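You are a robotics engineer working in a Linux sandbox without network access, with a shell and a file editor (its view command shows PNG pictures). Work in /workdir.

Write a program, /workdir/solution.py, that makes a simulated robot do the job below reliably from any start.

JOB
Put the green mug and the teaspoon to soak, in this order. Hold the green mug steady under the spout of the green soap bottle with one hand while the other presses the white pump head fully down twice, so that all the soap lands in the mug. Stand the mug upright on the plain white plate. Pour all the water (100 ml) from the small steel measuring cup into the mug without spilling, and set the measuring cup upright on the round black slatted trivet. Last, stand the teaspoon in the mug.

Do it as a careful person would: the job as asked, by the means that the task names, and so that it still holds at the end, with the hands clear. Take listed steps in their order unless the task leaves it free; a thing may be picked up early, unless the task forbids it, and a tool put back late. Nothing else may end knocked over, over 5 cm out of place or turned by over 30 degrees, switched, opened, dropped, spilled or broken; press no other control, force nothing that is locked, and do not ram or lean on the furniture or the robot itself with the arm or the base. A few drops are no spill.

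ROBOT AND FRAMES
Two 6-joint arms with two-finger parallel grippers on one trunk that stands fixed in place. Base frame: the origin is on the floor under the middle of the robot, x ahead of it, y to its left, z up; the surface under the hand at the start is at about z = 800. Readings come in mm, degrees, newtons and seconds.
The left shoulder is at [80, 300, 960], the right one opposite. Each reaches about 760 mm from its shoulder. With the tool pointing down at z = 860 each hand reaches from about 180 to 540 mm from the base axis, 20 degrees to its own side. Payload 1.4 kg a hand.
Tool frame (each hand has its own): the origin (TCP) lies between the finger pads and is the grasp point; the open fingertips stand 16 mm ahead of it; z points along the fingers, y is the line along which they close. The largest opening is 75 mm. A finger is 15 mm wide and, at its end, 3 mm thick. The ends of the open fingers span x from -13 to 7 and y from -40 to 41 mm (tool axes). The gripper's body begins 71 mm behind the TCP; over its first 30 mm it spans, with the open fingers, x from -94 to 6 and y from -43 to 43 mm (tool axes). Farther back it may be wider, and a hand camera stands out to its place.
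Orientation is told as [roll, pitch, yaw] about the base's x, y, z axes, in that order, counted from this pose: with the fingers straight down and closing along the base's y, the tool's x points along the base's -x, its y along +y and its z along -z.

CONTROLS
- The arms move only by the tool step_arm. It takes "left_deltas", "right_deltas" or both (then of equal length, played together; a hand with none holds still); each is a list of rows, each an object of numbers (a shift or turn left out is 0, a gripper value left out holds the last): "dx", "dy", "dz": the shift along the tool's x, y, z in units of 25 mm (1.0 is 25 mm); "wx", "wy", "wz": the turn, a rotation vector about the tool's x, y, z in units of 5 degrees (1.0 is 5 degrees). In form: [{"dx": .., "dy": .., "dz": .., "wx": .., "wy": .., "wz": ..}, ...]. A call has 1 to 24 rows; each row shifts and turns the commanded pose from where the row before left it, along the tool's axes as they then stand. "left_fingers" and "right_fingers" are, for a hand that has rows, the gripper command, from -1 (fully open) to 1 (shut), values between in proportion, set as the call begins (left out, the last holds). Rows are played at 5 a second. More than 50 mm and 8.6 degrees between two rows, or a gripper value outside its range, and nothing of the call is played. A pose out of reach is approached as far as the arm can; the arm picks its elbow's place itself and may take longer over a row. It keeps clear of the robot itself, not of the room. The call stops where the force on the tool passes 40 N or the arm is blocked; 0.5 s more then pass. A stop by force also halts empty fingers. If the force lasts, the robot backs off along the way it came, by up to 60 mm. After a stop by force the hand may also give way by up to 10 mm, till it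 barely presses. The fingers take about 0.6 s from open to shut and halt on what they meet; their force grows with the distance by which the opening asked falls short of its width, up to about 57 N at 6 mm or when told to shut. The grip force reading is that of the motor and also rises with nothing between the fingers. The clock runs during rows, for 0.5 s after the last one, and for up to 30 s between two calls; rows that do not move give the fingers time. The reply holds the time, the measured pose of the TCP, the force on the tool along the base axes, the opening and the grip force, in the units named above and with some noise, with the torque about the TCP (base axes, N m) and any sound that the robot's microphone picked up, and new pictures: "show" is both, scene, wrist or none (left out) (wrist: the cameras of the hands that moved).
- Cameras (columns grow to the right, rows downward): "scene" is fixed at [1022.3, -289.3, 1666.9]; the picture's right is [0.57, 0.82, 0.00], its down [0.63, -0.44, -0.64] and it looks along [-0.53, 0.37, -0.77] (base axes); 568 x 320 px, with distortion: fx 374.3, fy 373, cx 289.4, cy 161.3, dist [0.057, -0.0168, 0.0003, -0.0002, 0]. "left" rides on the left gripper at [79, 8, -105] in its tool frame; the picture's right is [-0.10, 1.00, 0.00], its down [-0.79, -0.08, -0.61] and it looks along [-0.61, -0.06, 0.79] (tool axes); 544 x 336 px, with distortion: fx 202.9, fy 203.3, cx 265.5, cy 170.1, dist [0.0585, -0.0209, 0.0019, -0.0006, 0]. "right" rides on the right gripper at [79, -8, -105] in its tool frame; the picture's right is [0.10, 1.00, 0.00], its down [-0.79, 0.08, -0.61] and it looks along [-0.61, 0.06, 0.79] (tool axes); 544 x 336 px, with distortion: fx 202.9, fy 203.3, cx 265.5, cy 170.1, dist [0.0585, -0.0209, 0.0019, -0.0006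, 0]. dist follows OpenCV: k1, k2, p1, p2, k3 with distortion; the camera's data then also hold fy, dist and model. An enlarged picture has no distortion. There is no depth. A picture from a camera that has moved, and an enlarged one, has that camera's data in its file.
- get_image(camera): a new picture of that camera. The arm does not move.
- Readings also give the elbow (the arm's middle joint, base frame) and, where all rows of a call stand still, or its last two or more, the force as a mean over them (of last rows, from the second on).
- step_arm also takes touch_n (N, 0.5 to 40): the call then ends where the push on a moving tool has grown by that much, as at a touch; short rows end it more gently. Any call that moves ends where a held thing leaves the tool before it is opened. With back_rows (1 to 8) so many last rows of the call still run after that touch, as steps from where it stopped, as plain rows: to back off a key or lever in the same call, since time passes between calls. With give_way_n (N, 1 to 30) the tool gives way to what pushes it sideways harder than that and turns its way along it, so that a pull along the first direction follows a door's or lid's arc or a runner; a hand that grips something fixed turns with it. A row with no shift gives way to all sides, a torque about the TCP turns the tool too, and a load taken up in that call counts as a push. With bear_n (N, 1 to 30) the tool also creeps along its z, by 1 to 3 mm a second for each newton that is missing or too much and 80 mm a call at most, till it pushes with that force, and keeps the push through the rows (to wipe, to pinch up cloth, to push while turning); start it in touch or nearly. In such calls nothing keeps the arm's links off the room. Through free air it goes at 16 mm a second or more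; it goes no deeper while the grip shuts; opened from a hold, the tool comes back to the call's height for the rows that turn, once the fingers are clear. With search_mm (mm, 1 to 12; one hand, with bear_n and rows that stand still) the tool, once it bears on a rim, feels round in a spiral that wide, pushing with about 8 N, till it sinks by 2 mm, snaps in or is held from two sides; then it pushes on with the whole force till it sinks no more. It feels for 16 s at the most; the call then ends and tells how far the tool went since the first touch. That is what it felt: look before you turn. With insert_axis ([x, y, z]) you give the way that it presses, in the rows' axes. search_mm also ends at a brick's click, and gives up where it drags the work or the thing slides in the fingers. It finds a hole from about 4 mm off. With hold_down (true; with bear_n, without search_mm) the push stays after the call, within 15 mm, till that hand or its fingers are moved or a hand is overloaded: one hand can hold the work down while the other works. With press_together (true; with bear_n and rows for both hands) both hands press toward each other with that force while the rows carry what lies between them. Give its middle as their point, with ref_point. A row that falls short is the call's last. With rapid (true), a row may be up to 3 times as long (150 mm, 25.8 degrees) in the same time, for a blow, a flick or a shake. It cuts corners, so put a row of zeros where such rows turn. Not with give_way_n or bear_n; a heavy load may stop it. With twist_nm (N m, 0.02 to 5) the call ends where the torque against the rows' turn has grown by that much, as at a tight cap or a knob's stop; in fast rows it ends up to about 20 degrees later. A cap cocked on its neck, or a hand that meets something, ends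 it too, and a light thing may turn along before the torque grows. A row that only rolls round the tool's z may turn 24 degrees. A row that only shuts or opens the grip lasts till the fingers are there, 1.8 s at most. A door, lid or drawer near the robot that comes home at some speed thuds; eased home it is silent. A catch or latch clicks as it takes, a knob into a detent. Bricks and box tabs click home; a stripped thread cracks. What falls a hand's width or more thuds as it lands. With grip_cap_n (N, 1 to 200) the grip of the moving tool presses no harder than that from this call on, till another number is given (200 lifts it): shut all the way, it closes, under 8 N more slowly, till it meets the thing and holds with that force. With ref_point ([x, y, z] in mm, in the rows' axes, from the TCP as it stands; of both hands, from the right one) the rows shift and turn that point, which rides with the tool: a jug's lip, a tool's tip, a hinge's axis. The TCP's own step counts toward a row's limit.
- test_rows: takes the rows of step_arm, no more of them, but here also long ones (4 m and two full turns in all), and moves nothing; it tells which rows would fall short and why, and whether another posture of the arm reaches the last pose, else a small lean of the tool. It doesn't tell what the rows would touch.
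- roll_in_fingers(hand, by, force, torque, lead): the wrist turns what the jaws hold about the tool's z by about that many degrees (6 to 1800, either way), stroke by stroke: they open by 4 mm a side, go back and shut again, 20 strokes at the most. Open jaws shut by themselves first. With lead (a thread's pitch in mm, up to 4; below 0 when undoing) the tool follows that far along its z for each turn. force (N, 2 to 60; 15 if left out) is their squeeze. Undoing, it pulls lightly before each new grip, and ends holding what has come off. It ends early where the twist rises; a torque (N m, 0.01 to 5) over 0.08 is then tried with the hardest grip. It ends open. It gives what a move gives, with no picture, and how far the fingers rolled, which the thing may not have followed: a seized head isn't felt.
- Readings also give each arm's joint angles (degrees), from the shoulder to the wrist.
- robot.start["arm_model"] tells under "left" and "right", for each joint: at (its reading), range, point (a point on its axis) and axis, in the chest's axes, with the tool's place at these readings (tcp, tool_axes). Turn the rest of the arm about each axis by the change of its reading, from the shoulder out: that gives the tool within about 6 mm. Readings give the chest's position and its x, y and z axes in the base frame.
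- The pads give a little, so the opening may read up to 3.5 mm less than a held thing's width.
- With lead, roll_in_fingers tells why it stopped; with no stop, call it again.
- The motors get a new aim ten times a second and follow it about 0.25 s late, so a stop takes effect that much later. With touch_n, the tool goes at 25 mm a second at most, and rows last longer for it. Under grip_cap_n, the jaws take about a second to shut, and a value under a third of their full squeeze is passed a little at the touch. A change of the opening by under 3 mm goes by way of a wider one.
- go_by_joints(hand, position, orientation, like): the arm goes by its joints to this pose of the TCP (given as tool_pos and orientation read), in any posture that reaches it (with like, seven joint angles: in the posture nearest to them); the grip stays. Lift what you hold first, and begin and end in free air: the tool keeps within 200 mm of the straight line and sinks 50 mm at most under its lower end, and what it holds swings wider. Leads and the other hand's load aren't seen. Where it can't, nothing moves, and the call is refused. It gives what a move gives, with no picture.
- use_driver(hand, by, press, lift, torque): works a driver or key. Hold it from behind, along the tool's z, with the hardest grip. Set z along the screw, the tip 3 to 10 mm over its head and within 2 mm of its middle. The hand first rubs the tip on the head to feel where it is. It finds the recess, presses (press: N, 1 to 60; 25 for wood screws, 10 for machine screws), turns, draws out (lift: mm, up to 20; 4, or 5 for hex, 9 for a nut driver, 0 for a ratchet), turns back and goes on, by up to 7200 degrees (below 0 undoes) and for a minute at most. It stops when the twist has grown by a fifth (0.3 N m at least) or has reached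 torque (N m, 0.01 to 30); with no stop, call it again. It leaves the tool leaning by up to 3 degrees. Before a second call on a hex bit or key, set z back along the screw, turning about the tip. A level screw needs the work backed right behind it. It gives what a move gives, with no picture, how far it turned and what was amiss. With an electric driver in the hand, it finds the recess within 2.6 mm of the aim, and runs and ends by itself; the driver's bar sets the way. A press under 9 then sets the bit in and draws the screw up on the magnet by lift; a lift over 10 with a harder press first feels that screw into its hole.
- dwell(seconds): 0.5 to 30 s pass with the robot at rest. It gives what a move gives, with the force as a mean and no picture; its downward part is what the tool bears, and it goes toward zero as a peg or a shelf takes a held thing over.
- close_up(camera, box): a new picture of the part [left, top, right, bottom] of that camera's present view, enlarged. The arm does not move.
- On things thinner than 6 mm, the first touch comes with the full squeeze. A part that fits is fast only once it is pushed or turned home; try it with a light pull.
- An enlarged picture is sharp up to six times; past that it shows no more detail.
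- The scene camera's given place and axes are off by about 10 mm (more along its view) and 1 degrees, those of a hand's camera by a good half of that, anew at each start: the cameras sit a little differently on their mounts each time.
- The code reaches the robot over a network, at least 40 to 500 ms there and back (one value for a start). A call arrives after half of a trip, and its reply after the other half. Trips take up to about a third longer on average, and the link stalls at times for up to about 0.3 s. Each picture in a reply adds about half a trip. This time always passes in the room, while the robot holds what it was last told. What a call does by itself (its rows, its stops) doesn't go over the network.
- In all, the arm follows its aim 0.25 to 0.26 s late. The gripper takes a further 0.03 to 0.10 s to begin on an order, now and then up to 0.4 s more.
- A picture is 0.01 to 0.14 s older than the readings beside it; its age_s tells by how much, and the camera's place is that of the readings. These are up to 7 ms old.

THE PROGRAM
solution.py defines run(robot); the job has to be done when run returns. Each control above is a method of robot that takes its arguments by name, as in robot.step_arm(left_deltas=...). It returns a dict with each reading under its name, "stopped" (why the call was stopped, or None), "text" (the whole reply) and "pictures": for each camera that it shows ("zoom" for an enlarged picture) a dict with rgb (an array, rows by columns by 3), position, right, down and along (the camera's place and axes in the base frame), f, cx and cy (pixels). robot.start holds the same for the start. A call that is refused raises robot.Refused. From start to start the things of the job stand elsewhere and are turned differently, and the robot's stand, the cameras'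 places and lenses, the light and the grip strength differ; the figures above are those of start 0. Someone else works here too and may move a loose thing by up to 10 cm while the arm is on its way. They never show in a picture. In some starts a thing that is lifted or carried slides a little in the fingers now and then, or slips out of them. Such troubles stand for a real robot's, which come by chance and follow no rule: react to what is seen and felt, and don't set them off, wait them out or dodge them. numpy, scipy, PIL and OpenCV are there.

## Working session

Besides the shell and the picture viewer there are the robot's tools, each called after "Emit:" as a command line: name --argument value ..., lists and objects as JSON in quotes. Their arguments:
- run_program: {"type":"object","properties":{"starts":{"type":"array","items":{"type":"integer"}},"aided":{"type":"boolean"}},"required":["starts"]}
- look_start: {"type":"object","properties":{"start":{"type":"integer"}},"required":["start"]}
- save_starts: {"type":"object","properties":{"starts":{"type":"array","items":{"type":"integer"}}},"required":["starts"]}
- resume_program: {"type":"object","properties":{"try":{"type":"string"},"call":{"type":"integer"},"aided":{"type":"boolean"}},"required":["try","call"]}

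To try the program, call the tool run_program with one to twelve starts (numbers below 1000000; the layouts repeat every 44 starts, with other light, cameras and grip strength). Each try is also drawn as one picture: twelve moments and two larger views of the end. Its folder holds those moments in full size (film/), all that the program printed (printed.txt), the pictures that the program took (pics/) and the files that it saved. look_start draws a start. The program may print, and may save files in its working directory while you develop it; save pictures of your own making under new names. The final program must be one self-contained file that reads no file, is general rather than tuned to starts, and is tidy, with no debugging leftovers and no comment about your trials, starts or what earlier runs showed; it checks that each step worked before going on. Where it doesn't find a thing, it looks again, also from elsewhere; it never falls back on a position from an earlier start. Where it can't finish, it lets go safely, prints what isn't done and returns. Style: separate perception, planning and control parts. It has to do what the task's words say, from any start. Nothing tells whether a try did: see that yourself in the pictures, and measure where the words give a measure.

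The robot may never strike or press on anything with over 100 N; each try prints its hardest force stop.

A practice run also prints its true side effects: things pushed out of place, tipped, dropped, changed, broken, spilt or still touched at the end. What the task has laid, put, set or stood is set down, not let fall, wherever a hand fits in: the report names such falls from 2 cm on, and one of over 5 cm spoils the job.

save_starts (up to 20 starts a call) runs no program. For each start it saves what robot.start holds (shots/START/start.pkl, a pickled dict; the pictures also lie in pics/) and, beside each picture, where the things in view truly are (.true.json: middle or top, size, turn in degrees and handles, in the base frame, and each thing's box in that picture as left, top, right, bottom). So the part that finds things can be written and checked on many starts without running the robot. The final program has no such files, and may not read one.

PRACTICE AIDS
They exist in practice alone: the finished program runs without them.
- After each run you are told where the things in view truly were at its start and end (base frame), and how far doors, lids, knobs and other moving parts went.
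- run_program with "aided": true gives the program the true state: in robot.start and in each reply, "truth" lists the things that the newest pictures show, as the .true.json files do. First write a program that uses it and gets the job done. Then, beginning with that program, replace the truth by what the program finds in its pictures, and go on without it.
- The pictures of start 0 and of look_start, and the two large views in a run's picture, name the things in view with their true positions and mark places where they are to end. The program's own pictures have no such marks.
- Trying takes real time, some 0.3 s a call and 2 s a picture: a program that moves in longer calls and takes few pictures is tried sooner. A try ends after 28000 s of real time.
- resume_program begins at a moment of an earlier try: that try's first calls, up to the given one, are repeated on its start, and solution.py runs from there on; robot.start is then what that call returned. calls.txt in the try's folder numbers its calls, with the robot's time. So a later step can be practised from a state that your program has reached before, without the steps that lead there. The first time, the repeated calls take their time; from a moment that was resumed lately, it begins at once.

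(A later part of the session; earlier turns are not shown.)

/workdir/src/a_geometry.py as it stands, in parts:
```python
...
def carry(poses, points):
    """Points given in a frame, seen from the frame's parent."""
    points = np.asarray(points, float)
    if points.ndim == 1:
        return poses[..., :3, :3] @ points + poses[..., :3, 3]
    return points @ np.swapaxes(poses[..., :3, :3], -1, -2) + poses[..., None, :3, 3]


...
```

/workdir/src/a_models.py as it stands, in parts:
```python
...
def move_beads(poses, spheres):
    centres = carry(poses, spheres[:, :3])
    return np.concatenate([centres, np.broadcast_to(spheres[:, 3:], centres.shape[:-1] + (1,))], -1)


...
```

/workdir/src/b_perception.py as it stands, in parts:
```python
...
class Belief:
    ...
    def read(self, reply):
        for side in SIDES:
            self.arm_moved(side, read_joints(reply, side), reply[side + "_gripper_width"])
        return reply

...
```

```bash
cd /workdir; sed -n 1,330p src/b_perception.py
```

```text
from a_models import *  # dev-only

# ======================================================================================
# PERCEPTION: outlines of the things, matched to pictures and fused in one belief
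# ======================================================================================

# A mark is a point of a thing with what a picture should show there. Its columns: point (3),
# tangent (3), radius of the tube whose outline it lies on (signed), cue, weight.
EDGE, GREEN, NOT_GREEN, DARK, PLAIN, BUSY = range(6)


def marks(points, count, radius=0.0, cue=EDGE, weight=1.0):
    """Marks along a line; with a radius, along both outlines of a tube round it."""
    cuts = spaced(points, 2 * count + 1)
    tangents = np.diff(cuts[::2], axis=0)
    rows = np.c_[cuts[1::2], tangents / length(tangents)[:, None]]
    return np.vstack([np.c_[rows, np.tile([offset, cue, weight], (count, 1))] for offset in {radius, -radius}])


def upright(bottom, top):
    return [(0, 0, bottom), (0, 0, top)]


def both_sides(points, count, **options):
    return [marks(np.asarray(points) * [1, sign, 1], count, **options) for sign in (1, -1)]


CUP_HANDLE_SIDE = np.array([(43, 7.3, 50.4), (85, 8.3, 50.4), (114, 9.8, 50.2), (122, 7.6, 50.3), (125.5, 2, 50.3)])
SPOON_BOWL_SIDE = np.array([(-23, 0, 9), (-21, 5.4, 9), (-14, 11, 8.5), (-4, 14, 8.4), (5, 14.6, 8.3), (13, 13, 8.4), (21.5, 6, 8.7)])

# For each thing: the marks that look alike from every side, and those that tell how it is turned.
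MARKS = {
    "mug": ([marks(arc(37.4, 94.6), 28), marks(arc(37, 1.7), 20, weight=0.7), marks(upright(8, 90), 7, 38.4),
             *[marks(arc(35.5, z), 12, cue=GREEN) for z in (20, 47, 75)], marks(arc(18, 95), 6, cue=NOT_GREEN, weight=2)],
            [marks(MUG_HANDLE, 10, 5.7), marks(MUG_HANDLE[1:-1], 8, cue=GREEN, weight=1.5)]),
    "cup": ([marks(arc(38.8, 52), 32), marks(upright(8, 48), 3, 36.8, weight=0.4), marks(arc(36.4, 0.5), 16, weight=0.3),
             marks(arc(20, 52), 6, cue=NOT_GREEN), marks(upright(15, 35), 3, 55, PLAIN, 0.4)],
            both_sides(CUP_HANDLE_SIDE, 10)),
    "spoon": ([marks(arc(6, 8), 5, cue=BUSY), marks(arc(42, 0), 8, cue=PLAIN, weight=0.5)],
              [*both_sides(SPOON_BOWL_SIDE, 10), marks(SPOON_HANDLE[:4], 6, 1.7), marks(SPOON_HANDLE[3:], 6, 2.9),
               marks(SPOON_HANDLE[1:], 5, 17, PLAIN, 0.5), marks([(130, -9, 3), (130, 9, 3)], 2, cue=PLAIN)]),
    "bottle": ([marks(upright(8, 96), 8, 39.3), marks(arc(38.4, 1), 20, weight=0.7), marks(arc(39.2, 100.5), 16, weight=0.3),
                marks(upright(120, 131), 2, 15.5), marks(arc(15, 175.5), 10, weight=0.5),
                *[marks(arc(r, z), 8, cue=GREEN) for r, z in ((36.5, 17), (36.5, 90), (24, 109), (10, 124))],
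                marks(arc(7, 176), 4, cue=NOT_GREEN)],
               [marks([(17, 0, 167.8), (72, 0, 167.8)], 7, 3.0, weight=0.8), marks([(20, 0, 168), (70, 0, 168)], 4, cue=NOT_GREEN),
                *[marks(arc(40, z, -50, 50), 5, weight=0.7) for z in (29.5, 80)],
                *both_sides([(24.6, 31.5, 33), (24.6, 31.5, 75)], 3, weight=0.7),
                *[marks(arc(39, z, -42, 42), 5, cue=NOT_GREEN) for z in (40, 68)], marks(arc(36.5, 54, 70, 290), 12, cue=GREEN)]),
    "plate": ([marks(arc(99.4, 19.2), 48), marks(arc(68, 19), 12, cue=PLAIN), marks(arc(30, 19), 5, cue=PLAIN)], []),
    "trivet": ([marks(arc(90.3, 16), 48), marks(arc(85, 18), 24, cue=DARK), marks(arc(25, 17), 8, cue=NOT_GREEN)], []),
    "roll": ([marks(arc(55.6, 230), 24), marks(arc(20, 229.5), 12), marks(upright(10, 225), 10, 55.5), marks(arc(55.7, 0), 16),
              marks(upright(40, 150), 5, 25, PLAIN)], []),
    "jug": ([marks(arc(60, 145), 28), marks(upright(10, 70), 4, 52), marks(upright(70, 135), 4, 56.5),
             marks(arc(50, 1), 20), marks(arc(30, 100), 6, cue=NOT_GREEN)], []),
}
CORES = {"mug": (35.0, 4.0, 92.0), "cup": (35.0, 4.0, 49.0), "bottle": (36.0, 4.0, 97.0)}


@dataclass
class Outline:
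    marks: np.ndarray
    core: tuple = None

    @classmethod
    def of(cls, name, body=True, turned=True, on_table=True):
        rows = np.vstack(MARKS[name][0] * body + MARKS[name][1] * turned).astype(np.float32)
        return cls(rows if on_table else rows[rows[:, 7] != PLAIN], CORES.get(name))

    @classmethod
    def of_fingers(cls, opening):
        outer = np.array([(6, 3.1, 12), (6, 5, 0), (6, 8.4, -15), (6, 14.9, -30), (6, 21.2, -45), (6, 24.2, -54)])
        inner = np.array([(-7, 0.2, 14), (-20, 0.7, 2), (-35, 1.8, -14), (-48, 2.6, -29)])
        apart = [0, opening / 2.0, 0]
        return cls(np.vstack(both_sides(outer + apart, 12) + both_sides(inner + apart, 9)).astype(np.float32))

    def behind_core(self, points, rays):
        """Which points the thing's own body hides."""
        if self.core is None:
            return np.zeros(points.shape[:-1], bool)
        radius, bottom, top = self.core
        x, y, z = np.moveaxis(points, -1, 0)
        dx, dy, dz = np.moveaxis(rays, -1, 0)
        a, b = dx * dx + dy * dy + 1e-6, x * dx + y * dy
        root = np.sqrt(np.maximum(b * b - a * (x * x + y * y - radius ** 2), 0.0))
        dz = np.where(dz == 0, 1e-6, dz)
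        low, high = (bottom - z) / dz, (top - z) / dz
        enter = np.maximum(np.maximum((-b - root) / a, np.minimum(low, high)), 0.0)
        return enter < np.minimum((-b + root) / a, np.maximum(low, high))


def camera_pose(picture):
    pose = shift(picture["position"])
    axes = np.stack([picture[axis] for axis in ("right", "down", "along")], -1)
    pose[:3, :3] = Rotation.from_matrix(axes).as_matrix()
    return pose


def pinhole(picture, f, centre, size):
    """The picture as a plain pinhole camera would have taken it, and where it has content."""
    lens = np.array([[picture["f"], 0, picture["cx"]], [0, picture.get("fy", picture["f"]), picture["cy"]], [0, 0, 1]])
    plain = np.array([[f, 0, centre[0]], [0, f, centre[1]], [0, 0, 1]])
    u, v = cv2.initUndistortRectifyMap(lens, np.asarray(picture.get("dist", np.zeros(5))), None, plain, size, cv2.CV_32FC1)
    height, width = picture["rgb"].shape[:2]
    inset = np.minimum(np.minimum(u, width - 1 - u), np.minimum(v, height - 1 - v))
    return cv2.remap(picture["rgb"], u, v, cv2.INTER_LINEAR, borderMode=cv2.BORDER_REPLICATE), np.maximum(inset, 0.0)


def ramp(values, low, high):
    return np.clip((values - low) / (high - low), 0.0, 1.0)


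class View:
    """Pictures from one place, joined and turned into maps of the cues."""

    def __init__(self, camera, pictures):
        self.camera, self.f = camera, float(pictures[0]["f"])
        corners = np.array([(np.array([(0, 0), p["rgb"].shape[1::-1]]) - (p["cx"], p["cy"])) * self.f / p["f"] for p in pictures])
        self.centre = -corners[:, 0].min(0)
        self.size = tuple(int(n) for n in corners[:, 1].max(0) + self.centre)
        total, share = np.zeros(self.size[::-1] + (3,), np.float32), np.zeros(self.size[::-1], np.float32)
        for picture in pictures:
            rgb, inset = pinhole(picture, self.f, self.centre, self.size)
            total += rgb * (inset + 1e-4)[..., None]
            share += inset + 1e-4
        self.rgb = (total / share[..., None]).astype(np.uint8)
        self.blank = share < 2.5
        self.cover = np.where(self.blank, 0, np.inf).astype(np.float32)
        self._find_cues()

    def _find_cues(self):
        smooth = cv2.GaussianBlur(self.rgb.astype(np.float32), (0, 0), 0.9)
        gx, gy = (cv2.Sobel(smooth, cv2.CV_32F, *order, scale=0.125) for order in ((1, 0), (0, 1)))
        power, doubled = cv2.cartToPolar((gx * gx - gy * gy).mean(-1), 2.0 * (gx * gy).mean(-1))
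        slope = np.sqrt(power)
        grain = float(np.clip(np.percentile(slope[::3, ::3], 35), 0.35, 1.2))
        dx, dy = (np.int16(50.0 * part) for part in cv2.polarToCart(slope, doubled / 2.0))
        ridge = cv2.Canny(dx, dy, 90.0 * grain, 140.0 * grain, L2gradient=True) > 0
        strength = (ridge * slope / (slope + 4.0 * grain)).astype(np.float32)
        self._edges, self._blurred = cv2.merge(cv2.polarToCart(strength, doubled)), (None, None)

        red, green, blue = cv2.split(smooth + 6.0)
        bright, dim = np.maximum(np.maximum(red, green), blue), np.minimum(np.minimum(red, green), blue)
        white = np.percentile(bright[::3, ::3], 92)
        greenness = ramp(1.0 - np.maximum(red, blue) / green, 0.08, 0.22)
        calm = 1.0 - ramp(cv2.blur(slope, (3, 3)), 2.0 + 2.0 * grain, 5.0 + 3.0 * grain)
        plain = calm * ramp(bright / white, 0.33, 0.48) * ramp(dim / bright, 0.7, 0.78)
        cues = [np.ones_like(red), greenness, 1.0 - greenness, 1.0 - ramp(bright / white, 0.6, 0.8), plain, 1.0 - calm]
        self.cues = np.stack([np.uint8(255.0 * cue) for cue in cues], -1)

    def edges(self, blur):
        """Thin edges as vectors of twice their normal's angle, spread over some pixels."""
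        blur = 1.5 ** round(np.log(blur) / np.log(1.5))
        if self._blurred[0] != blur:
            self._blurred = blur, cv2.GaussianBlur(self._edges, (0, 0), blur) * np.float32(2.5 * blur)
        return self._blurred[1]

    def pixels(self, points):
        """Pixels of points that are given in the camera's frame."""
        return points[..., :2] * (self.f / np.maximum(points[..., 2:], 10.0)) + self.centre.astype(points.dtype)

    def cells(self, pixels):
        u, v = (np.clip(pixels[..., i] + 0.5, 0, self.size[i] - 1).astype(np.int32) for i in (0, 1))
        return v, u

    def hide(self, parts):
        """Note the convex parts (in the camera's frame) that may stand before a thing."""
        self.cover.fill(np.inf)
        rim = direction(np.arange(0.0, 360.0, 45.0))
        for part in sorted(parts, key=lambda part: -part[:, 2].mean()):
            part = part[part[:, 2] > 15.0]
            if len(part):
                points = (part[:, None, :3] + (part[:, None, 3:] + 2.0) * rim).reshape(-1, 3)
                hull = cv2.convexHull(np.int32(np.clip(self.pixels(points), -5000, 5000)))
                cv2.fillConvexPoly(self.cover, hull, float(part[:, 2].mean()))
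        self.cover[self.blank] = 0.0

    def project(self, outline, poses):
        """Pixels, normals and depths of the marks, and which of them face the camera."""
        poses = poses.astype(np.float32) if len(poses) > 10 else poses
        points, tangents, radii = outline.marks[:, :3], outline.marks[:, 3:6], outline.marks[:, 6:7]
        rays = inverse(poses)[:, None, :3, 3] - points
        across = np.cross(tangents, rays)
        distance = np.sqrt((across * across).sum(-1, keepdims=True)) + 1e-6
        across /= distance
        sine = np.clip(radii / distance, -0.9, 0.9)
        normals = np.sqrt(1.0 - sine * sine) * across + sine * np.cross(across, tangents)
        points = points + radii * normals
        rotations = np.swapaxes(poses[:, :3, :3], 1, 2)
        inside = points @ rotations + poses[:, None, :3, 3]
        normals = (normals @ rotations)[..., :2]
        normals /= np.sqrt((normals * normals).sum(-1, keepdims=True)) + 1e-9
        return self.pixels(inside), normals, inside[..., 2], ~outline.behind_core(points, rays)

    def strength(self, cells, normals, blur):
        """How strong an edge with these normals lies at these cells; negative for one that crosses."""
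        field, (x, y) = self.edges(blur)[cells], np.moveaxis(normals, -1, 0)
        return np.clip(field[..., 0] * (x * x - y * y) + field[..., 1] * 2.0 * x * y, -0.5, 0.8)

    def judge(self, outline, poses, blur):
        """For each pose: how well what is seen of the thing fits (about 0 to 1), and how much is seen."""
        cue, weights = outline.marks[:, 7].astype(int), outline.marks[:, 8]
        fits, shares = [], []
        for chunk in np.array_split(poses, 1 + len(poses) * len(cue) // 100000):
            pixels, normals, depths, facing = self.project(outline, chunk)
            cells = self.cells(pixels)
            seen = weights * (facing & (self.cover[cells] > np.maximum(depths, 0.0)) & (depths > 20.0))
            edge, colour = seen * (cue == EDGE), seen * (cue != EDGE)
            fit = (edge * self.strength(cells, normals, blur)).sum(1) / (0.8 * edge.sum(1) + 1.0)
            fits.append(fit - (colour * (1.0 - self.cues[cells + (cue,)] / np.float32(255))).sum(1) / (colour.sum(1) + 1.0))
            shares.append(seen.sum(1) / np.maximum((weights * facing).sum(1), 0.6 * weights.sum()))
        return np.concatenate(fits), np.concatenate(shares)


def evidence(fit, share):
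    return share * (fit - 0.15)


@dataclass
class Match:
    """A thing's pose in one view, as a twist from the expected one."""
    step: np.ndarray
    information: np.ndarray
    fit: float
    share: float
    surprise: float


def normal_motion(view, outline, pose, step):
    """The marks at a pose, and how far each moves across its edge for each part of a twist."""
    pixels, normals, depths, facing = view.project(outline, pose @ twist(step + np.vstack([np.zeros(6), 0.01 * np.eye(6)])))
    seen = facing[0] & (view.cover[view.cells(pixels[0])] > np.maximum(depths[0], 0.0)) & (depths[0] > 20.0)
    seen &= outline.marks[:, 7] == EDGE
    jacobian = ((pixels[1:] - pixels[0]) * normals[0]).sum(-1).T / 0.01
    return pixels[0][seen], normals[0][seen], depths[0][seen], outline.marks[seen, 8], jacobian[seen]


def refine(view, outline, pose, prior, step):
    """Pull the outline onto the nearest edges."""
    offsets, information = np.arange(-8.0, 8.5, 0.5), np.zeros((6, 6))
    for width in (3.0, 2.5, 2.0, 1.6, 1.4, 1.4):
        pixels, normals, depths, weights, jacobian = normal_motion(view, outline, pose, step)
        cells = view.cells(pixels[:, None] + offsets[:, None] * normals[:, None])
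        pull = np.maximum(view.strength(cells, normals[:, None], 0.7), 0.0) ** 2 * np.exp(-0.5 * (offsets / width) ** 2)
        total = pull.sum(1) + 1e-9
        variance = (0.7 ** 2 + (0.7 * view.f / depths) ** 2) * max(1.0, len(pixels) / 16.0)
        weighted = jacobian.T * (weights * total / (total + 0.3) / variance)
        information = weighted @ jacobian
        step = step + np.linalg.solve(information + prior, weighted @ (pull @ offsets / total) - prior @ step)
    fit, share = view.judge(outline, (pose @ twist(step))[None], 1.5)
    return Match(step, information, float(fit[0]), float(share[0]), float(step @ prior @ step))


def match(view, outline, pose, spread, rng):
    """The best fit among the poses that a covariance round the expected one allows."""
    root, prior = np.linalg.cholesky(spread), np.linalg.inv(spread)
    jacobian = normal_motion(view, outline, pose, np.zeros(6))[-1]
    doubt = np.sqrt(((jacobian @ root) ** 2).sum(1).mean()) if len(jacobian) else 0.0
    best, scale = np.zeros((1, 6)), 1.3
    while doubt * scale > 1.2:
        count = int(np.clip(60.0 * doubt * scale, 150, 1500))
        tries = np.vstack([best, best[np.arange(count) % len(best)] + scale * rng.standard_normal((count, 6))])
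        merit = evidence(*view.judge(outline, pose @ twist(tries @ root.T), np.clip(doubt * scale / 3.5, 1.5, 6.0)))
        best, scale = tries[np.argsort(0.006 * (tries ** 2).sum(1) - merit)[:20]], 0.5 * scale
    found = [refine(view, outline, pose, prior, step) for step in np.vstack([np.zeros(6), best[:3] @ root.T])[:1 + 3 * (len(best) > 1)]]
    return max(found, key=lambda m: evidence(m.fit, m.share) - 0.006 * m.surprise)


class Belief:
    """A Kalman filter over the errors of cameras and arms and over the poses of the things.

    Each block of the state has six numbers. A thing's block is a twist from its anchor, which lies
    in the base frame or, while the thing is held, in the tool frame of its holder.
    """

    ARM_DOUBT = {"offset": [0.7, 0.7, 0.7, 3.5, 1.5, 1.5], "base": [15, 8, 10, 0.2, 0.2, 0.2],
                 "mount": [4.5, 4.5, 4.5, 0.5, 0.5, 0.5], "slack": [0.12, 0.15, 0.15, 0.25, 0.25, 0.25]}
    MATCH_FLOOR = np.diag(np.square([0.6, 0.6, 0.6, 0.6, 0.6, 1.0]))

    def __init__(self, start):
        doubts = {"scene": [10, 10, 16, 1, 1, 1], **{name: np.ones(6) for name in SOLIDS},
                  **{(side, part): doubt for side in SIDES for part, doubt in self.ARM_DOUBT.items()}}
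        self.block = {key: slice(6 * i, 6 * i + 6) for i, key in enumerate(doubts)}
        self.state = np.zeros(6 * len(doubts))
        self.spread = np.diag(np.square(np.concatenate(list(doubts.values()))))
        self.anchor, self.holder = {}, {}
        self.scene = camera_pose(start["pictures"]["scene"])
        self.joints = {side: read_joints(start, side) for side in SIDES}
        self.opening = {side: start[side + "_gripper_width"] for side in SIDES}
        self.mount = {}
        for side in SIDES:
            read = forward(self.joints[side], side)
            self.mount[side] = inverse(read) @ camera_pose(start["pictures"][side])
            self.tell(lambda x: self.tool(side, x)[..., :3, 3] - read[:3, 3], [6.0, 6.0, 6.0])

    def _part(self, key, x):
        return (self.state if x is None else x)[..., self.block[key]]

    def model_joints(self, side, x=None):
        """The angles at which the links truly stand."""
        return self.joints[side] + self._part((side, "offset"), x) + self._part((side, "slack"), x)

    def base(self, side, x=None):
        return shift(arm_root(side)) @ twist(self._part((side, "base"), x)) @ shift(-arm_root(side))

    def tool(self, side, x=None):
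        return self.base(side, x) @ forward(self.model_joints(side, x), side)

    def camera(self, camera, x=None):
        if camera == "scene":
            return self.scene @ twist(self._part("scene", x))
        return self.tool(camera, x) @ self.mount[camera] @ twist(self._part((camera, "mount"), x))

    def local(self, name, x=None):
        """A thing's pose in its holder's tool frame, or in the base frame if it has no holder."""
        return self.anchor[name] @ twist(self._part(name, x))

    def pose(self, name, x=None):
        return self.tool(self.holder[name], x) @ self.local(name, x) if name in self.holder else self.local(name, x)

    def parts(self, without=()):
        """The convex parts of the arms and of the things."""
        arms = [move_beads(self.base(side), part) for side in SIDES
                for part in arm_parts(self.model_joints(side), side, self.opening[side])]
        return arms + [move_beads(self.pose(name), part) for name in self.anchor if name not in without
                       for part in SOLIDS[name].parts()]

    def _neighbours(self):
        return self.state + np.vstack([np.zeros_like(self.state), 0.01 * np.eye(len(self.state))])
```

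```bash
cd /workdir; sed -n 330,600p src/b_perception.py; cat src/d_control.py
```

```text
    def linearise(self, function):
        """A pose that depends on the state, and how it twists as the state changes."""
        poses = function(self._neighbours())
        return poses[0], untwist(inverse(poses[0]) @ poses[1:]).T / 0.01

    def doubt(self, function):
        """The standard deviations of a pose that depends on the state."""
        jacobian = self.linearise(function)[1]
        return np.sqrt(np.diag(jacobian @ self.spread @ jacobian.T))

    def _update(self, jacobian, information, pull):
        cross = self.spread @ jacobian.T
        gain = cross @ np.linalg.inv(np.eye(len(pull)) + information @ jacobian @ cross)
        self.state = self.state + gain @ pull
        spread = self.spread - gain @ information @ cross.T
        self.spread = (spread + spread.T) / 2.0

    def tell(self, function, doubt):
        """Take in that a function of the state is zero, within these standard deviations."""
        values, information = function(self._neighbours()), np.diag(1.0 / np.square(doubt))
        self._update((values[1:] - values[0]).T / 0.01, information, -information @ values[0])

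    def absorb(self, jacobian, found):
        """Take in a match of the pose that has this jacobian."""
        pull = (np.linalg.inv(jacobian @ self.spread @ jacobian.T) + found.information) @ found.step
        damping = np.linalg.inv(np.eye(6) + found.information @ self.MATCH_FLOOR)
        self._update(jacobian, damping @ found.information, damping @ pull)

    def loosen(self, key, doubt):
        self.spread[self.block[key], self.block[key]] += np.diag(np.square(doubt))

    def define(self, name, function, doubt, holder=None):
        """Give a thing a new pose, as a function of the state, with some more doubt."""
        self.anchor[name], jacobian = self.linearise(function)
        change = np.eye(len(self.state))
        change[self.block[name]] = jacobian
        self.spread = change @ self.spread @ change.T
        self.state[self.block[name]] = 0.0
        self.loosen(name, doubt)
        self.holder.pop(name, None)
        if holder:
            self.holder[name] = holder

    def place(self, name, pose, doubt):
        self.define(name, lambda x: np.tile(pose, (len(x), 1, 1)), doubt)

    def forget(self, name):
        self.anchor.pop(name, None)
        self.holder.pop(name, None)

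    def read(self, reply):
        for side in SIDES:
            self.arm_moved(side, read_joints(reply, side), reply[side + "_gripper_width"])
        return reply

    def arm_moved(self, side, joints, opening):
        """The play in an arm's joints changes as it moves."""
        block, moved = self.block[side, "slack"], np.abs(joints - self.joints[side]).max()
        keep = np.exp(-moved / 40.0) * (1.0 - 0.1 * min(moved, 1.0))
        self.state[block] *= keep
        self.spread[block] *= keep
        self.spread[:, block] *= keep
        self.loosen((side, "slack"), np.sqrt(1.0 - keep ** 2) * np.array(self.ARM_DOUBT["slack"]))
        self.joints[side], self.opening[side] = joints, opening


def peaks(spots, merit, apart, count):
    """The best spots that lie some way from each other."""
    order, chosen = np.argsort(-merit), []
    while len(order) and len(chosen) < count:
        chosen.append(order[0])
        order = order[length(spots[order] - spots[order[0]]) > apart]
    return chosen


class Table:
    """A map of the table within reach: where it is, where it is bare, and where something unknown lies."""

    STEP, CLUTTER_HEIGHT = 5.0, 150.0
    CORNER = np.array([100.0, -950.0])
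    GRID = CORNER + STEP * np.moveaxis(np.mgrid[:170, :380], 0, -1)
    IN_REACH = np.min([length(GRID - arm_root("left")[:2]), length(GRID - arm_root("right")[:2])], axis=0) < 880.0

    def __init__(self):
        self.inside = self.IN_REACH
        self._room = np.zeros(self.inside.shape, np.float32)
        self._clutter = np.full(self.inside.shape, 999.0, np.float32)

    def survey(self, view, eye):
        """Map it from a view in which the known things and the arms have been hidden."""
        cells = view.cells(view.pixels(carry(eye, np.dstack([self.GRID, np.full(self.inside.shape, TABLE_Z)]))))
        known, colour = np.isfinite(view.cover[cells]), view.rgb[cells].astype(float) + 1.0
        plain = (view.cues[cells][..., PLAIN] > 128) & ~known
        light = colour.mean(-1)
        top = np.median(colour[plain & (light >= np.percentile(light[plain], 75))], axis=0)
        ratio = colour / top
        alike = plain & (ratio.min(-1) > 0.68) & (ratio.min(-1) > 0.9 * ratio.max(-1))
        count, labels = cv2.connectedComponents(np.uint8(self._grow(alike, -6.0)), connectivity=4)
        bright = np.bincount(labels[ratio.min(-1) > 0.88], minlength=count)[1:]
        bare = self._grow(np.isin(labels, 1 + np.flatnonzero(bright > 0.1 * bright.max())), 6.0)
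        hull = cv2.fillConvexPoly(np.zeros(bare.shape, np.uint8), cv2.convexHull(cv2.findNonZero(np.uint8(bare))), 1) > 0
        strange = self._grow(hull, -15.0) & ~alike & ~self._grow(known, 20.0)
        strange = self._grow(self._grow(strange, -6.0), 6.0) | view.blank[cells]
        self.inside = self._grow(hull, 15.0) & self.IN_REACH
        self._clutter = self._distance(strange & (np.cumsum(bare, axis=0) * self.STEP > 60.0))
        self._room = self._distance(~hull | strange)

    def _distance(self, mask):
        return np.minimum(cv2.distanceTransform(np.uint8(~mask), cv2.DIST_L2, 5), 200.0) * self.STEP

    def _grow(self, mask, by):
        return self._distance(mask) <= by if by > 0 else self._distance(~mask) > -by

    def _cells(self, points):
        index = np.int32((points[..., :2] - self.CORNER) / self.STEP + 0.5)
        return tuple(np.clip(index[..., i], 0, self.inside.shape[i] - 1) for i in (0, 1))

    def spots(self, near=None, within=np.inf):
        return self.GRID[self.inside & (True if near is None else length(self.GRID - near[:2]) < within)]

    def room(self, points):
        """How far these points lie from the table's edge and from unknown things."""
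        return self._room[self._cells(points)]

    def clutter_distance(self, points):
        return np.hypot(self._clutter[self._cells(points)], np.maximum(points[..., 2] - TABLE_Z - self.CLUTTER_HEIGHT, 0.0))


class Sight:
    """Takes pictures, finds the things in them and keeps the belief up to date."""

    ORDER = ("bottle", "trivet", "mug", "roll", "jug", "plate", "cup", "spoon")
    FIT = {"mug": 0.45, "cup": 0.42, "spoon": 0.38, "bottle": 0.42, "plate": 0.25, "trivet": 0.55, "roll": 0.45, "jug": 0.45}
    FIRST_FIT = {"mug": 0.5, "cup": 0.55, "spoon": 0.5, "bottle": 0.45, "plate": 0.45, "trivet": 0.7, "roll": 0.55, "jug": 0.62}
    DETAIL = {"mug": 0.45, "cup": 0.45, "spoon": 0.62, "bottle": 0.42}
    YAWS = np.arange(0.0, 360.0, 4.0)

    def __init__(self, robot, belief):
        self.robot, self.belief = robot, belief
        self.table, self.rng = Table(), np.random.default_rng(0)
        self.turn_votes = {}

    def hand_view(self, side):
        return View(side, [self.belief.read(self.robot.get_image(camera=side))["pictures"][side]])

    def _zoom(self, centre, part):
        """An enlarged part of the scene camera's picture."""
        size = np.array(self.robot.start["pictures"]["scene"]["rgb"].shape[1::-1])
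        corner = np.clip(np.asarray(centre) - part / 2.0, 0.0, 1.0 - part)
        box = [int(round(n)) for n in np.r_[corner * size, (corner + part) * size]]
        return self.robot.close_up(camera="scene", box=box)["pictures"]["zoom"]

    def overview(self):
        return View("scene", [self._zoom((u, v), 0.4) for u in (0.2, 0.5, 0.8) for v in (0.2, 0.5, 0.8)])

    def scene_view(self, point, reach):
        """The scene camera's view of what lies within some reach of a point."""
        picture, inside = self.robot.start["pictures"]["scene"], carry(inverse(self.belief.camera("scene")), point)
        size, scale = np.array(picture["rgb"].shape[1::-1]), picture["f"] / inside[2]
        centre = (inside[:2] * scale + (picture["cx"], picture["cy"])) / size
        return View("scene", [self._zoom(centre, float(np.clip(2.0 * reach * scale / size[1], 0.2, 0.5)))])

    def _match(self, view, outline, function):
        pose, jacobian = self.belief.linearise(function)
        spread = jacobian @ self.belief.spread @ jacobian.T + 1e-6 * np.eye(6)
        return match(view, outline, pose, spread, self.rng), jacobian

    def _hide(self, view, without=()):
        eye = inverse(self.belief.camera(view.camera))
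        view.hide([move_beads(eye, part) for part in self.belief.parts(without)])
        return eye

    def _hide_others(self, view, name):
        return self._hide(view, (name, "plate", "trivet"))

    def see_fingers(self, view):
        """Learn how a hand's camera sits on its mount from the fingers in its picture."""
        belief, side = self.belief, view.camera
        view.hide([])
        found, jacobian = self._match(view, Outline.of_fingers(belief.opening[side]),
                                      lambda x: inverse(belief.camera(side, x)) @ belief.tool(side, x))
        if found.fit > 0.6:
            belief.absorb(jacobian, found)
        return found.fit > 0.6

    def see(self, view, name):
        """Look for a thing where it is believed to be: True, False, or None if the view can't tell."""
        belief, outline = self.belief, Outline.of(name, turned=name not in self.turn_votes, on_table=name not in self.belief.holder)
        expected = self._hide_others(view, name) @ belief.pose(name)
        detail = view.f / max(expected[2, 3], 1.0) / self.DETAIL.get(name, 0.35)
        if view.judge(outline, expected[None], 1.5)[1][0] < 0.3 or detail < 0.7:
            return None
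        found, jacobian = self._match(view, outline, lambda x: inverse(belief.camera(view.camera, x)) @ belief.pose(name, x))
        self.last = found  # dev-only
        if found.share < 0.4:
            return None
        if found.fit < self.FIT[name] or found.surprise > 25.0:
            return False if detail > 1.0 and found.share > 0.6 else None
        belief.absorb(jacobian, found)
        if name in self.turn_votes:
            self._vote_on_turn(view, name)
        return True

    def _vote_on_turn(self, view, name):
        """Add up over views where a thing's handle or spout points, till one way stands out."""
        belief = self.belief
        poses = inverse(belief.camera(view.camera)) @ belief.pose(name) @ turn("z", self.YAWS)
        blur = np.clip(1.5 * view.f / poses[0, 2, 3], 1.5, 3.0)
        votes = self.turn_votes[name] = self.turn_votes[name] + evidence(*view.judge(Outline.of(name, body=False), poses, blur))
        best = self.YAWS[votes.argmax()]
        if votes.max() > max(votes[np.abs(wrap(self.YAWS - best)) > 25.0].max(), 0.0) + 0.3:
            del self.turn_votes[name]
            belief.define(name, lambda x: belief.local(name, x) @ turn("z", best), [0, 0, 0, 0, 0, 4.0])
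            self.see(view, name)

    def see_all(self, view, names=ORDER):
        return {name: self.see(view, name) for name in self.ORDER if name in names and name in self.belief.anchor}

    def _candidates(self, view, name, spots, height):
        """The best poses among these spots: first by the round body alone, then in every turn."""
        eye = self._hide_others(view, name)
        blur = np.clip(3.0 * view.f / np.median(length(carry(eye, np.c_[spots, np.full(len(spots), height)]))), 1.5, 5.0)
        fit, share = view.judge(Outline.of(name, turned=False), eye @ standing(*spots.T, z=height), blur)
        merit = np.where(share > 0.3, np.sqrt(share) * (fit + 0.5), -9.0)
        spots = spots[peaks(spots, merit, *((6.0, 250) if name == "spoon" else (15.0, 20)))]
        poses = standing(spots[:, :1], spots[:, 1:], self.YAWS if MARKS[name][1] else np.zeros(1), height).reshape(-1, 4, 4)
        merit = evidence(*view.judge(Outline.of(name), eye @ poses, blur))
        poses = poses[peaks(carry(poses, [60.0, 0, 0]), merit, 15.0, 6)]
        spread = np.diag(np.square([4.0, 4.0, 4.0, 1.0, 1.0, 3.0]))
        return [(pose, match(view, Outline.of(name), eye @ pose, spread, self.rng)) for pose in poses]

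    def find(self, view, name, spots, height=TABLE_Z):
        """Search these spots for a thing; if it is there, the belief has it from now on."""
        belief = self.belief
        for other in set(belief.anchor) - set(belief.holder) - {name}:
            if height == TABLE_Z and SOLIDS[other].drums:
                room = SOLIDS[other].drums[0][0] + (SOLIDS[name].drums[0][0] if SOLIDS[name].drums else 15.0)
                spots = spots[length(spots - belief.pose(other)[:2, 3]) > room - 12.0]
        if not len(spots):
            return False
        pose, found = max(self._candidates(view, name, spots, height), key=lambda pair: evidence(pair[1].fit, pair[1].share))
        self.last = self.first = found  # dev-only
        if found.fit < self.FIRST_FIT[name] or found.share < 0.4:
            return False
        pose = pose @ twist(found.step * [1, 1, 0, 0, 0, 1])
        unsure = name in CORES
        belief.place(name, pose, [25.0, 25.0, 0.3, 0.3, 0.3, 8.0 if name == "spoon" else 0.1])
        if unsure:
            self.turn_votes[name] = np.zeros(len(self.YAWS))
        self.see(view, name)
        return True

    def find_missing(self, view, names):
        """Search a view for those of the things that are not known yet."""
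        for name in self.ORDER:
            if name == "spoon" and view.camera == "scene":
                self.map_table(view)
            if name in names and name not in self.belief.anchor:
                self.find(view, name, self.table.spots())

    def map_table(self, view):
        self.table.survey(view, self._hide(view))
from a_geometry import *  # dev-only

# ======================================================================================
# CONTROL: moving the soft arms
# ======================================================================================

ROW_SHIFT, ROW_TURN, ROW_JOINT = 42.0, 7.0, 7.0
MAX_ROWS, EASE_ROWS = 24, 3
FULL_OPENING = 75.0


class Arm:
    """One arm. Paths are joint angles as the motors read them.

    The command leads each joint by its friction and is raised by the sag under the load.
    """

    def __init__(self, robot, side):
        self.robot, self.side = robot, side
        self.load_point, self.load = np.zeros(3), 0.0
        self._read(robot.start)
        self._forget_command()

    def _read(self, reply):
        self.reply = reply
        self.joints = read_joints(reply, self.side)
        self.opening = reply[self.side + "_gripper_width"]

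    def _forget_command(self):
        self.aim, self.goal = self.joints.copy(), self.joints.copy()
        self.lead, self.bias = np.zeros(6), np.zeros(6)

    def _sag(self, joints, load):
        return joint_sag(joints, self.side, self.load_point, load)

    def rows(self, aims):
        """Rows of step_arm that take the command through these joint angles."""
        poses = forward(np.vstack([self.aim, aims]), self.side)
        steps = untwist(inverse(poses[:-1]) @ poses[1:]) / np.repeat([25.0, 5.0], 3)
        return [dict(zip(("dx", "dy", "dz", "wx", "wy", "wz"), map(float, step))) for step in steps]

    def _play(self, aims, **options):
        reply = self.robot.step_arm(**{self.side + "_deltas": self.rows(aims)}, **options)
        self._read(reply)
        self.aim = aims[-1]
        if reply["stopped"]:
            self._forget_command()
            raise Trouble(f"the {self.side} arm was stopped: {reply['stopped']}")

    def follow(self, path, speed=1.0, load=None):
        """Go along a path; with load, the weight that is borne changes to it on the way."""
        path = np.vstack([self.goal, path])
        loads = np.linspace(self.load, self.load if load is None else load, len(path))
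        leads = [self.lead]
        for step in np.diff(path, axis=0):
            leads.append(np.clip(leads[-1] + 2.0 * step, -DEADBAND, DEADBAND))
        aims = np.vstack([self.aim, (path + self.bias + leads - self._sag(path, loads))[1:]])
        aims = np.clip(aims, JOINT_LOW - [0, 1, 1.5, 0.7, 0.7, 0.7], JOINT_HIGH + 0.7)
        poses = forward(aims, self.side)
        steps = untwist(inverse(poses[:-1]) @ poses[1:])
        cost = np.max([length(steps[:, :3]) / ROW_SHIFT, length(steps[:, 3:]) / ROW_TURN,
                       np.abs(np.diff(aims, axis=0)).max(1) / ROW_JOINT], axis=0) / speed
        progress = np.r_[0.0, np.cumsum(cost + 1e-6)]
        self.goal, self.lead, self.load = path[-1], leads[-1], loads[-1]
        calls = int(np.ceil(progress[-1] / (MAX_ROWS - EASE_ROWS - 1)))
        for call in range(calls):
            share = progress[-1] / calls
            count = int(np.ceil(share)) + (EASE_ROWS if share > 0.4 else 1)
            pace = np.minimum(np.minimum(np.arange(count), np.arange(count)[::-1]) + 1.0, EASE_ROWS + 1)
            at = share * (call + np.cumsum(pace) / pace.sum())
            self._play(np.stack([np.interp(at, progress, column) for column in aims.T], -1))

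    def miss(self):
        """How far the tool reads from where it should be."""
        return length(forward(self.joints, self.side)[:3, 3] - forward(self.goal, self.side)[:3, 3])

    def settle(self, within=2.0, tries=3):
        """Nudge the command until the joints read what they should."""
        for _ in range(tries):
            error = self.goal - self.joints
            if self.miss() < within and np.abs(error).max() < within / 2.0:
                return
            way = np.sign(error) * (np.abs(error) > 0.3 * DEADBAND)
            slack = np.where(way == 0, 0.0, way * DEADBAND - self.lead)
            self.bias += np.where(np.abs(slack) < 0.5 * DEADBAND, 0.9 * error * np.abs(way),
                                  way * np.maximum(np.abs(error) - np.abs(slack), 0.0))
            self.lead = self.lead + slack
            self.follow(self.goal[None], 0.5)

    def fingers(self, opening, force=200.0):
        """Open to a width; at zero, shut with at most that force."""
        command = float(np.clip(1.0 - 2.0 * opening / FULL_OPENING, -1.0, 1.0))
        self._play(np.tile(self.aim, (6, 1)), grip_cap_n=force, **{self.side + "_fingers": command})

    def weight(self):
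        """The load as the lag of the wrist's joints tells it."""
        unit = self._sag(self.joints, 1.0)
        lag = self.joints - self.aim + self.lead
        return float(unit @ lag / (unit @ unit))
```

```bash
cd /workdir; cat exp/plantest.py; cat exp/ptest.py; cat exp/ptest2.py; cat exp/lay.py; cat exp/data.py; cat exp/collect.py; cat solution.py
```

```text
from ptest import *
from c_planning import *
import pickle
def world(n,off=0):
    st=pickle.load(open(f'/workdir/shots/{n}/start.pkl','rb'));B=Belief(st);T=TP(truth(n));tb=Table()
    for k in T: B.place(k,T[k],np.ones(6))
    loc=carry(inverse(T['bottle']@turn('z',180)),np.c_[tb.GRID.reshape(-1,2),np.full(tb.inside.size,800)]).reshape(tb.inside.shape+(3,))
    hull=(loc[...,0]>-330)&(loc[...,1]<400);cl=(loc[...,0]>85)&(loc[...,1]<-30)|(loc[...,1]<-640)&hull
    tb.inside=hull&tb.IN_REACH;tb._clutter=tb._distance(cl);tb._room=tb._distance(cl|~hull)
    for s in SIDES: B.state[B.block[s,'offset']][3]=off;B.state[B.block[s,'base']][0]=off*4
    return B,tb,T
PARK={s:backward(pointing([230,430*SIGN[s],1130],35*SIGN[s],45),s) for s in SIDES}
def sim(n,off=0,routes=True):
    B,tb,T=world(n,off);P=Planner(B,tb);out=[];t0=time.time()
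    for s in SIDES:
        w=way_up(P.space(s),B.joints[s],1090);out.append('X' if w is None else str(len(w)));B.joints[s]=PARK[s].copy()
    def go(s,tool,op,name=None,hold=None):
        sp=P.space(s);q=sp.joints(tool)
        r=Router(sp,op,name,hold).route(B.joints[s],q) if routes else [0]
        if r is not None: B.joints[s]=q
        return r
    steps={'mug':[lambda:SoapStation(P),lambda:seat_station(B,'mug','plate')],'cup':[lambda:PourStation(B),lambda:seat_station(B,'cup','trivet')],'spoon':[lambda:spoon_station(B)]}
    for name,mk in steps.items():
        out.append('| '+name);mk=list(mk);it=0
        while mk and it<12:
            it+=1;sts=[f() for f in mk]
            if name not in B.holder:
                o=P.picks(name,sts)
                if not o: out.append('NOPICK!!');break
                s,g,tool=o[0];r=go(s,raised(tool,HOVER),g.opening);out.append('%s%d(%.1f)/%s'%(s[0].upper(),GRASPS[name].index(g),P.totals[0],len(r) if r else '!!'))
                B.joints[s]=P.space(s).joints(raised(tool,HOVER));B.define(name,lambda x:np.tile(inverse(g.hold),(len(x),1,1)),np.ones(6),s);continue
            st,c=P.next_station(name,sts,s,g)
            if not np.isfinite(c.min()): out.append('NOWAY!!');B.forget(name);break
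            i=c.argmin();r=go(s,st.paths[i,0]@g.hold,g.widths[1],name,g.hold);out.append('%s(%.1f)/%s'%('do' if st is sts[0] else 'lay',c.min(),len(r) if r else '!!'))
            B.joints[s]=P.space(s).joints(st.paths[i,0]@g.hold)
            if st is sts[0]: mk.pop(0)
            if st.lets_go:
                B.place(name,st.paths[i,-1],np.ones(6))
                if name!='spoon' and not go(s,P.space(s).tool(PARK[s]),20): out.append('park!!')
                B.joints[s]=PARK[s].copy()
    print(n,*out,'%.0fs'%(time.time()-t0),flush=True)
if __name__=='__main__':
    for n in map(int,sys.argv[2:]): sim(n,float(sys.argv[1]))
import sys;sys.path[:0]=['/workdir/exp','/workdir/src']
from b_perception import *
from data import *
from lay import truth,poses as tposes
import time
np.set_printoptions(precision=1,suppress=True,linewidth=200)
def TP(t):
    P=tposes(t)
    if 'spoon' in P: P['spoon']=P['spoon']@shift([47,0,0])@turn('z',180)
    return P
def draw(view,S,names=None,scale=1):
    im=cv2.resize(view.rgb,None,fx=scale,fy=scale,interpolation=cv2.INTER_CUBIC);B=S.belief
    for name in names or B.anchor:
        if name not in B.anchor: continue
        eye=S._hide_others(view,name);o=Outline.of(name);px,nr,dp,fc=view.project(o,(eye@B.pose(name))[None])
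        seen=view.cover[view.cells(px[0])]>dp[0]
        for p,n,f,m,s,d in zip(px[0],nr[0],fc[0],o.marks,seen,dp[0]):
            if not f or d<20: continue
            p=(p+.5)*scale-.5;t=np.array([-n[1],n[0]])*1.5*scale
            if m[7]==0: cv2.line(im,tuple(np.int32((p-t)*16)),tuple(np.int32((p+t)*16)),(255,0,0) if s else (0,0,255),1,cv2.LINE_AA,4)
    return im
ORDER=('bottle','trivet','mug','roll','jug','plate','cup','spoon')
def sync(B,r):
    for s in SIDES: B.arm_moved(s,r['joints'][s],r['opening'][s])
def mosaic(n,L=None):
    L=L or load(n);B=Belief(L[0][1]);S=Sight(B);T=TP(truth(n))
    ok=[S.see_fingers(View(s,[L[0][1]['pictures'][s]])) for s in SIDES]
    sync(B,L[-1][1]);v=View('scene',[r['pictures']['zoom'] for t,r in L if t=='tile']);out=[]
    for name in ORDER:
        c=S.candidates(v,name,work_area(6));f=S.find(v,name,c[0][0][None,:2,3]) if 0 else None
        pose,m=c[0];far=[x[1] for x in c if length(x[0][:2,3]-pose[:2,3])>25 or abs(wrap(yaw_of(x[0])-yaw_of(pose)))>15]
        e=length(pose[:2,3]-T[name][:2,3]);y=wrap(yaw_of(pose)-yaw_of(T[name])) if MARKS[name][1] else 0
        out.append('%s %.2f/%.2f(%s) %d,%d%s'%(name[:3],m.fit,m.share,'%.2f'%far[0].fit if far else '-',e,y,'!!' if e>60 or abs(y)>12 else ''))
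        if m.fit>S.FIT[name] and m.share>.4: B.place(name,pose,S.ON_TABLE*[40,40,10,10,10,12]);S.see(v,name)
    print(n,' | '.join(out));return L,S,v,T
if __name__=='__main__':
    ims=[]
    for n in map(int,sys.argv[1:]):
        t=time.time();L,S,v,T=mosaic(n);ims.append(draw(v,S))
    print(time.time()-t);sheet(ims[:4],2,scale=.68)
from ptest import *
ims=[];mode=sys.argv[1]
for n in map(int,sys.argv[2:]):
    t0=time.time();L=load(n);B=Belief(L[0][1]);S=Sight(None,B);T=TP(truth(n))
    ok=[S.see_fingers(View(s,[L[0][1]['pictures'][s]])) for s in SIDES]
    sync(B,L[-1][1]);v=View('scene',[r['pictures']['zoom'] for t,r in L if t=='tile']);out=[]
    for k in S.ORDER:
        if k=='spoon': S.map_table(v)
        f=S.find(v,k,S.table.spots());out.append('%s%.2f%s'%(k[0],S.first.fit,('?' if k in S.turn_votes else '') if f else '-'))
    S.map_table(v);tb=S.table
    im=v.rgb[v.cells(v.pixels(carry(inverse(B.camera('scene')),np.dstack([tb.GRID,np.full(tb.inside.shape,800)]))))].copy()
    im[tb._clutter==0]=im[tb._clutter==0]//2+np.uint8([127,0,0]);im[tb._room>50]=im[tb._room>50]//2+np.uint8([0,127,0]);im[cv2.Canny(np.uint8(tb.inside)*255,50,100)>0]=(0,0,255);ims.append(im[::-1,::-1])
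    out.append('|')
    if mode=='w':
      for tag,r in L[1:]:
        for c,p in r['pictures'].items():
            if c in SIDES and tag=='survey':
                sync(B,r);w=View(c,[p]);res=S.see_all(w);out.append(''.join(k[0] if x else k[0].upper() if x is False else '' for k,x in res.items()))
                for k in ('roll','jug'):
                    if k not in B.anchor: f=S.find(w,k,tb.GRID[tb.IN_REACH]);out[-1]+='(%s%.2f%s)'%(k[0],S.first.fit,'+' if f else '')
    err=['%s %s%s'%(k[0],(B.pose(k)[:2,3]-T[k][:2,3]).round().astype(int),'%d'%wrap(yaw_of(B.pose(k))-yaw_of(T[k])) if MARKS[k][1] else '') for k in B.anchor]
    print(n,*out,list(S.turn_votes),'%.0fs'%(time.time()-t0));print('    ',*err)
sheet(ims,4,scale=1.25)
import sys;sys.path[:0]=['/workdir/src']
from a_geometry import *
import json,glob
def truth(n):
    t={}
    for m in (n%44+44,n%44,n):
        for f in glob.glob(f'/workdir/shots/{m}/pics/*.true.json'):
            for x in json.load(open(f))['things']: t[x['name']]=x
    return t
NAMES={'mug':('mug',19),'cup':('measuring cup',43.5),'spoon':('teaspoon',0),'plate':('side plate',0),'trivet':('trivet',0)}
def poses(t):
    P={}
    for k,(n,off) in NAMES.items():
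        if n in t: c=np.array(t[n]['centre'])-off*direction(t[n]['yaw']);P[k]=standing(c[0],c[1],t[n]['yaw'])
    if 'soap pump' in t:
        h=np.array(t['soap pump']['handles'][0]);a=azimuth_of(np.array(t['soap pump']['centre'])-h);a=45*round(a/45)
        P['bottle']=standing(h[0],h[1],a)
        B=P['bottle']@turn('z',180)
        P['roll']=B@shift([-210,-450,0]);P['jug']=B@shift([200,350,0])
    return P
import pickle,cv2,numpy as np
DS=[0,1,2,5,6,15,16,23,26,28,31,42]
def load(n):
    L=pickle.load(open(f'/workdir/runs/025_start{n}/data.pkl','rb'))
    for tag,r in L:
        for p in r['pictures'].values(): p['rgb']=cv2.imdecode(p['rgb'],1)
    return L
def sheet(ims,cols,out='/workdir/view/a.png',scale=1):
    ims=[cv2.resize(np.ascontiguousarray(i[...,::-1]),None,fx=scale,fy=scale,interpolation=cv2.INTER_AREA if scale<1 else cv2.INTER_CUBIC) for i in ims]
    H=max(i.shape[0] for i in ims);W=max(i.shape[1] for i in ims)
    ims=[cv2.copyMakeBorder(i,0,H-i.shape[0],0,W-i.shape[1],0) for i in ims]
    while len(ims)%cols: ims.append(ims[0]*0)
    cv2.imwrite(out,np.vstack([np.hstack(ims[i:i+cols]) for i in range(0,len(ims),cols)]))
import sys; sys.path[:0]=['/workdir/src','/workdir/exp']
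from d_control import *
from lay import poses
import pickle
def rise(a):
    P=forward(a.goal,a.side);Y=turn('z',a.goal[0]);R=P.copy();R[:3,3]=0;Q=[];t=0
    for z in np.linspace(P[2,3],1090,14)[1:]:
        ts=np.arange(t,60,1.);q=backward(shift([P[0,3],P[1,3],z])@Y@turn('y',-ts)@inverse(Y)@R,a.side)
        i=np.argmax((joint_room(q)>2)&(q[:,2]>28));t=ts[i];Q.append(q[i])
    a.follow(np.array(Q))
def run(robot):
    L=[('start',robot.start)];A={s:Arm(robot,s) for s in SIDES}
    def goto(a,q,**k): a.follow(np.linspace(a.goal,q,20),**k)
    def snap(tag,s): L.append((tag,dict(robot.get_image(camera=s),joints={k:A[k].joints for k in A},opening={k:A[k].opening for k in A})))
    for a in A.values(): rise(a)
    park={s:backward(pointing([230,430*SIGN[s],1130],35*SIGN[s],45),s) for s in SIDES}
    goto(A['right'],park['right'])
    P=poses({t['name']:t for t in robot.start['truth']})
    for s,a in A.items():
        g=SIGN[s]
        for p,h,t,sd in (((270,300,1090),-5,24,0),((250,160,1090),-40,24,0),((430,190,1100),-75,22,22),((500,330,1100),-50,35,15)):
            M=shift(np.array(p)*[1,g,1])@turn('z',h*g)@turn('x',sd*g)@turn('y',-t)@FINGERS_DOWN;q=backward(M,s)
            if joint_room(q)<0: print('unreach',p,q);continue
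            goto(a,q);snap('survey',s)
        for name,z,t,back in {'left':(('mug',1005,30,60),('cup',930,35,50),('spoon',900,45,80),('trivet',1010,60,130)),'right':(('mug',1005,40,60),('plate',970,40,60),('bottle',1030,60,80))}[s]:
            if name not in P: continue
            d=P[name][:3,3]-arm_root(s);h=azimuth_of(d)
            for extra in range(0,200,10):
                p=P[name][:3,3]-(back+extra)*direction(h);lo=backward(pointing([p[0],p[1],z],h,t),s)
                if joint_room(lo)>5: break
            p2=p-40*direction(h);hi=backward(pointing([p2[0],p2[1],1090],h,max(t+15,45)),s)
            if min(joint_room(lo),joint_room(hi))<0: continue
            goto(a,hi);goto(a,lo);snap(name,s);goto(a,hi)
        goto(a,park[s])
    snap('scene','scene')
    for u in (0,170,340):
        for v in (0,96,192):
            L.append(('tile',dict(robot.close_up(camera='scene',box=[u,v,u+228,v+128]),joints={k:A[k].joints for k in A},opening={k:A[k].opening for k in A})))
    for tag,r in L:
        for p in r['pictures'].values(): p['rgb']=cv2.imencode('.png',p['rgb'])[1]
    pickle.dump(L,open('data.pkl','wb'))
if __name__=='__main__':
  for p,h,t,sd in (((270,300,1090),-5,24,0),((250,160,1090),-40,24,0),((430,190,1100),-75,22,22),((500,330,1100),-50,35,15)):
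    M=shift(np.array(p))@turn('z',h)@turn('x',sd)@turn('y',-t)@FINGERS_DOWN;print(backward(M,'left').round())
import sys; sys.path[:0]=['/workdir/exp']
from collect import run
```

View /workdir/start0/pics/000_scene.png

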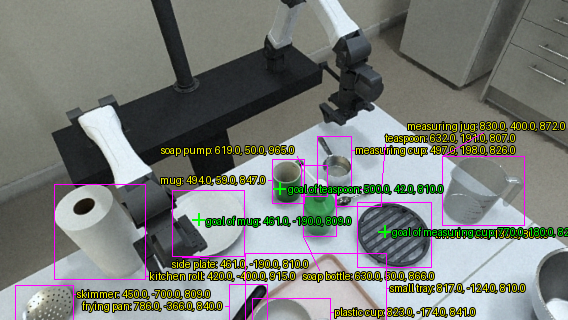

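```bash
cd /workdir; python3 - <<'E'
s=open('src/a_models.py').read()
s=s.replace("""    centres = carry(poses, spheres[:, :3])
    return np.concatenate([centres, np.broadcast_to(spheres[:, 3:], centres.shape[:-1] + (1,))], -1)""","""    centres = carry(poses, spheres[..., :3])
    return np.concatenate([centres, np.broadcast_to(spheres[..., 3:], centres.shape[:-1] + (1,))], -1)""")
open('src/a_models.py','w').write(s)
E
cd exp; OMP_NUM_THREADS=1 timeout 500 python3 plantest.py 0 0 1 2 3
```

```text
0 1 2 | mug L0(3.2)/1 do(2.5)/2 do(0.3)/2 | cup L4(0.1)/1 do(0.1)/2 do(0.0)/3 | spoon NOPICK!! 2s
1 1 2 | mug R1(2.7)/2 do(2.6)/2 do(0.0)/2 | cup R2(5.0)/1 do(1.3)/3 do(2.0)/3 | spoon L14(5.0)/1 lay(5.0)/1 R14(2.0)/1 do(2.0)/2 4s
2 1 1 | mug NOPICK!! | cup L4(0.3)/1 do(0.3)/2 do(0.0)/2 | spoon L9(2.1)/1 do(1.8)/2 2s
3 1 1 | mug L2(1.9)/2 do(1.9)/2 do(0.0)/2 | cup L4(1.8)/1 do(0.3)/3 do(0.0)/3 | spoon L8(2.4)/1 do(1.1)/2 3s
```

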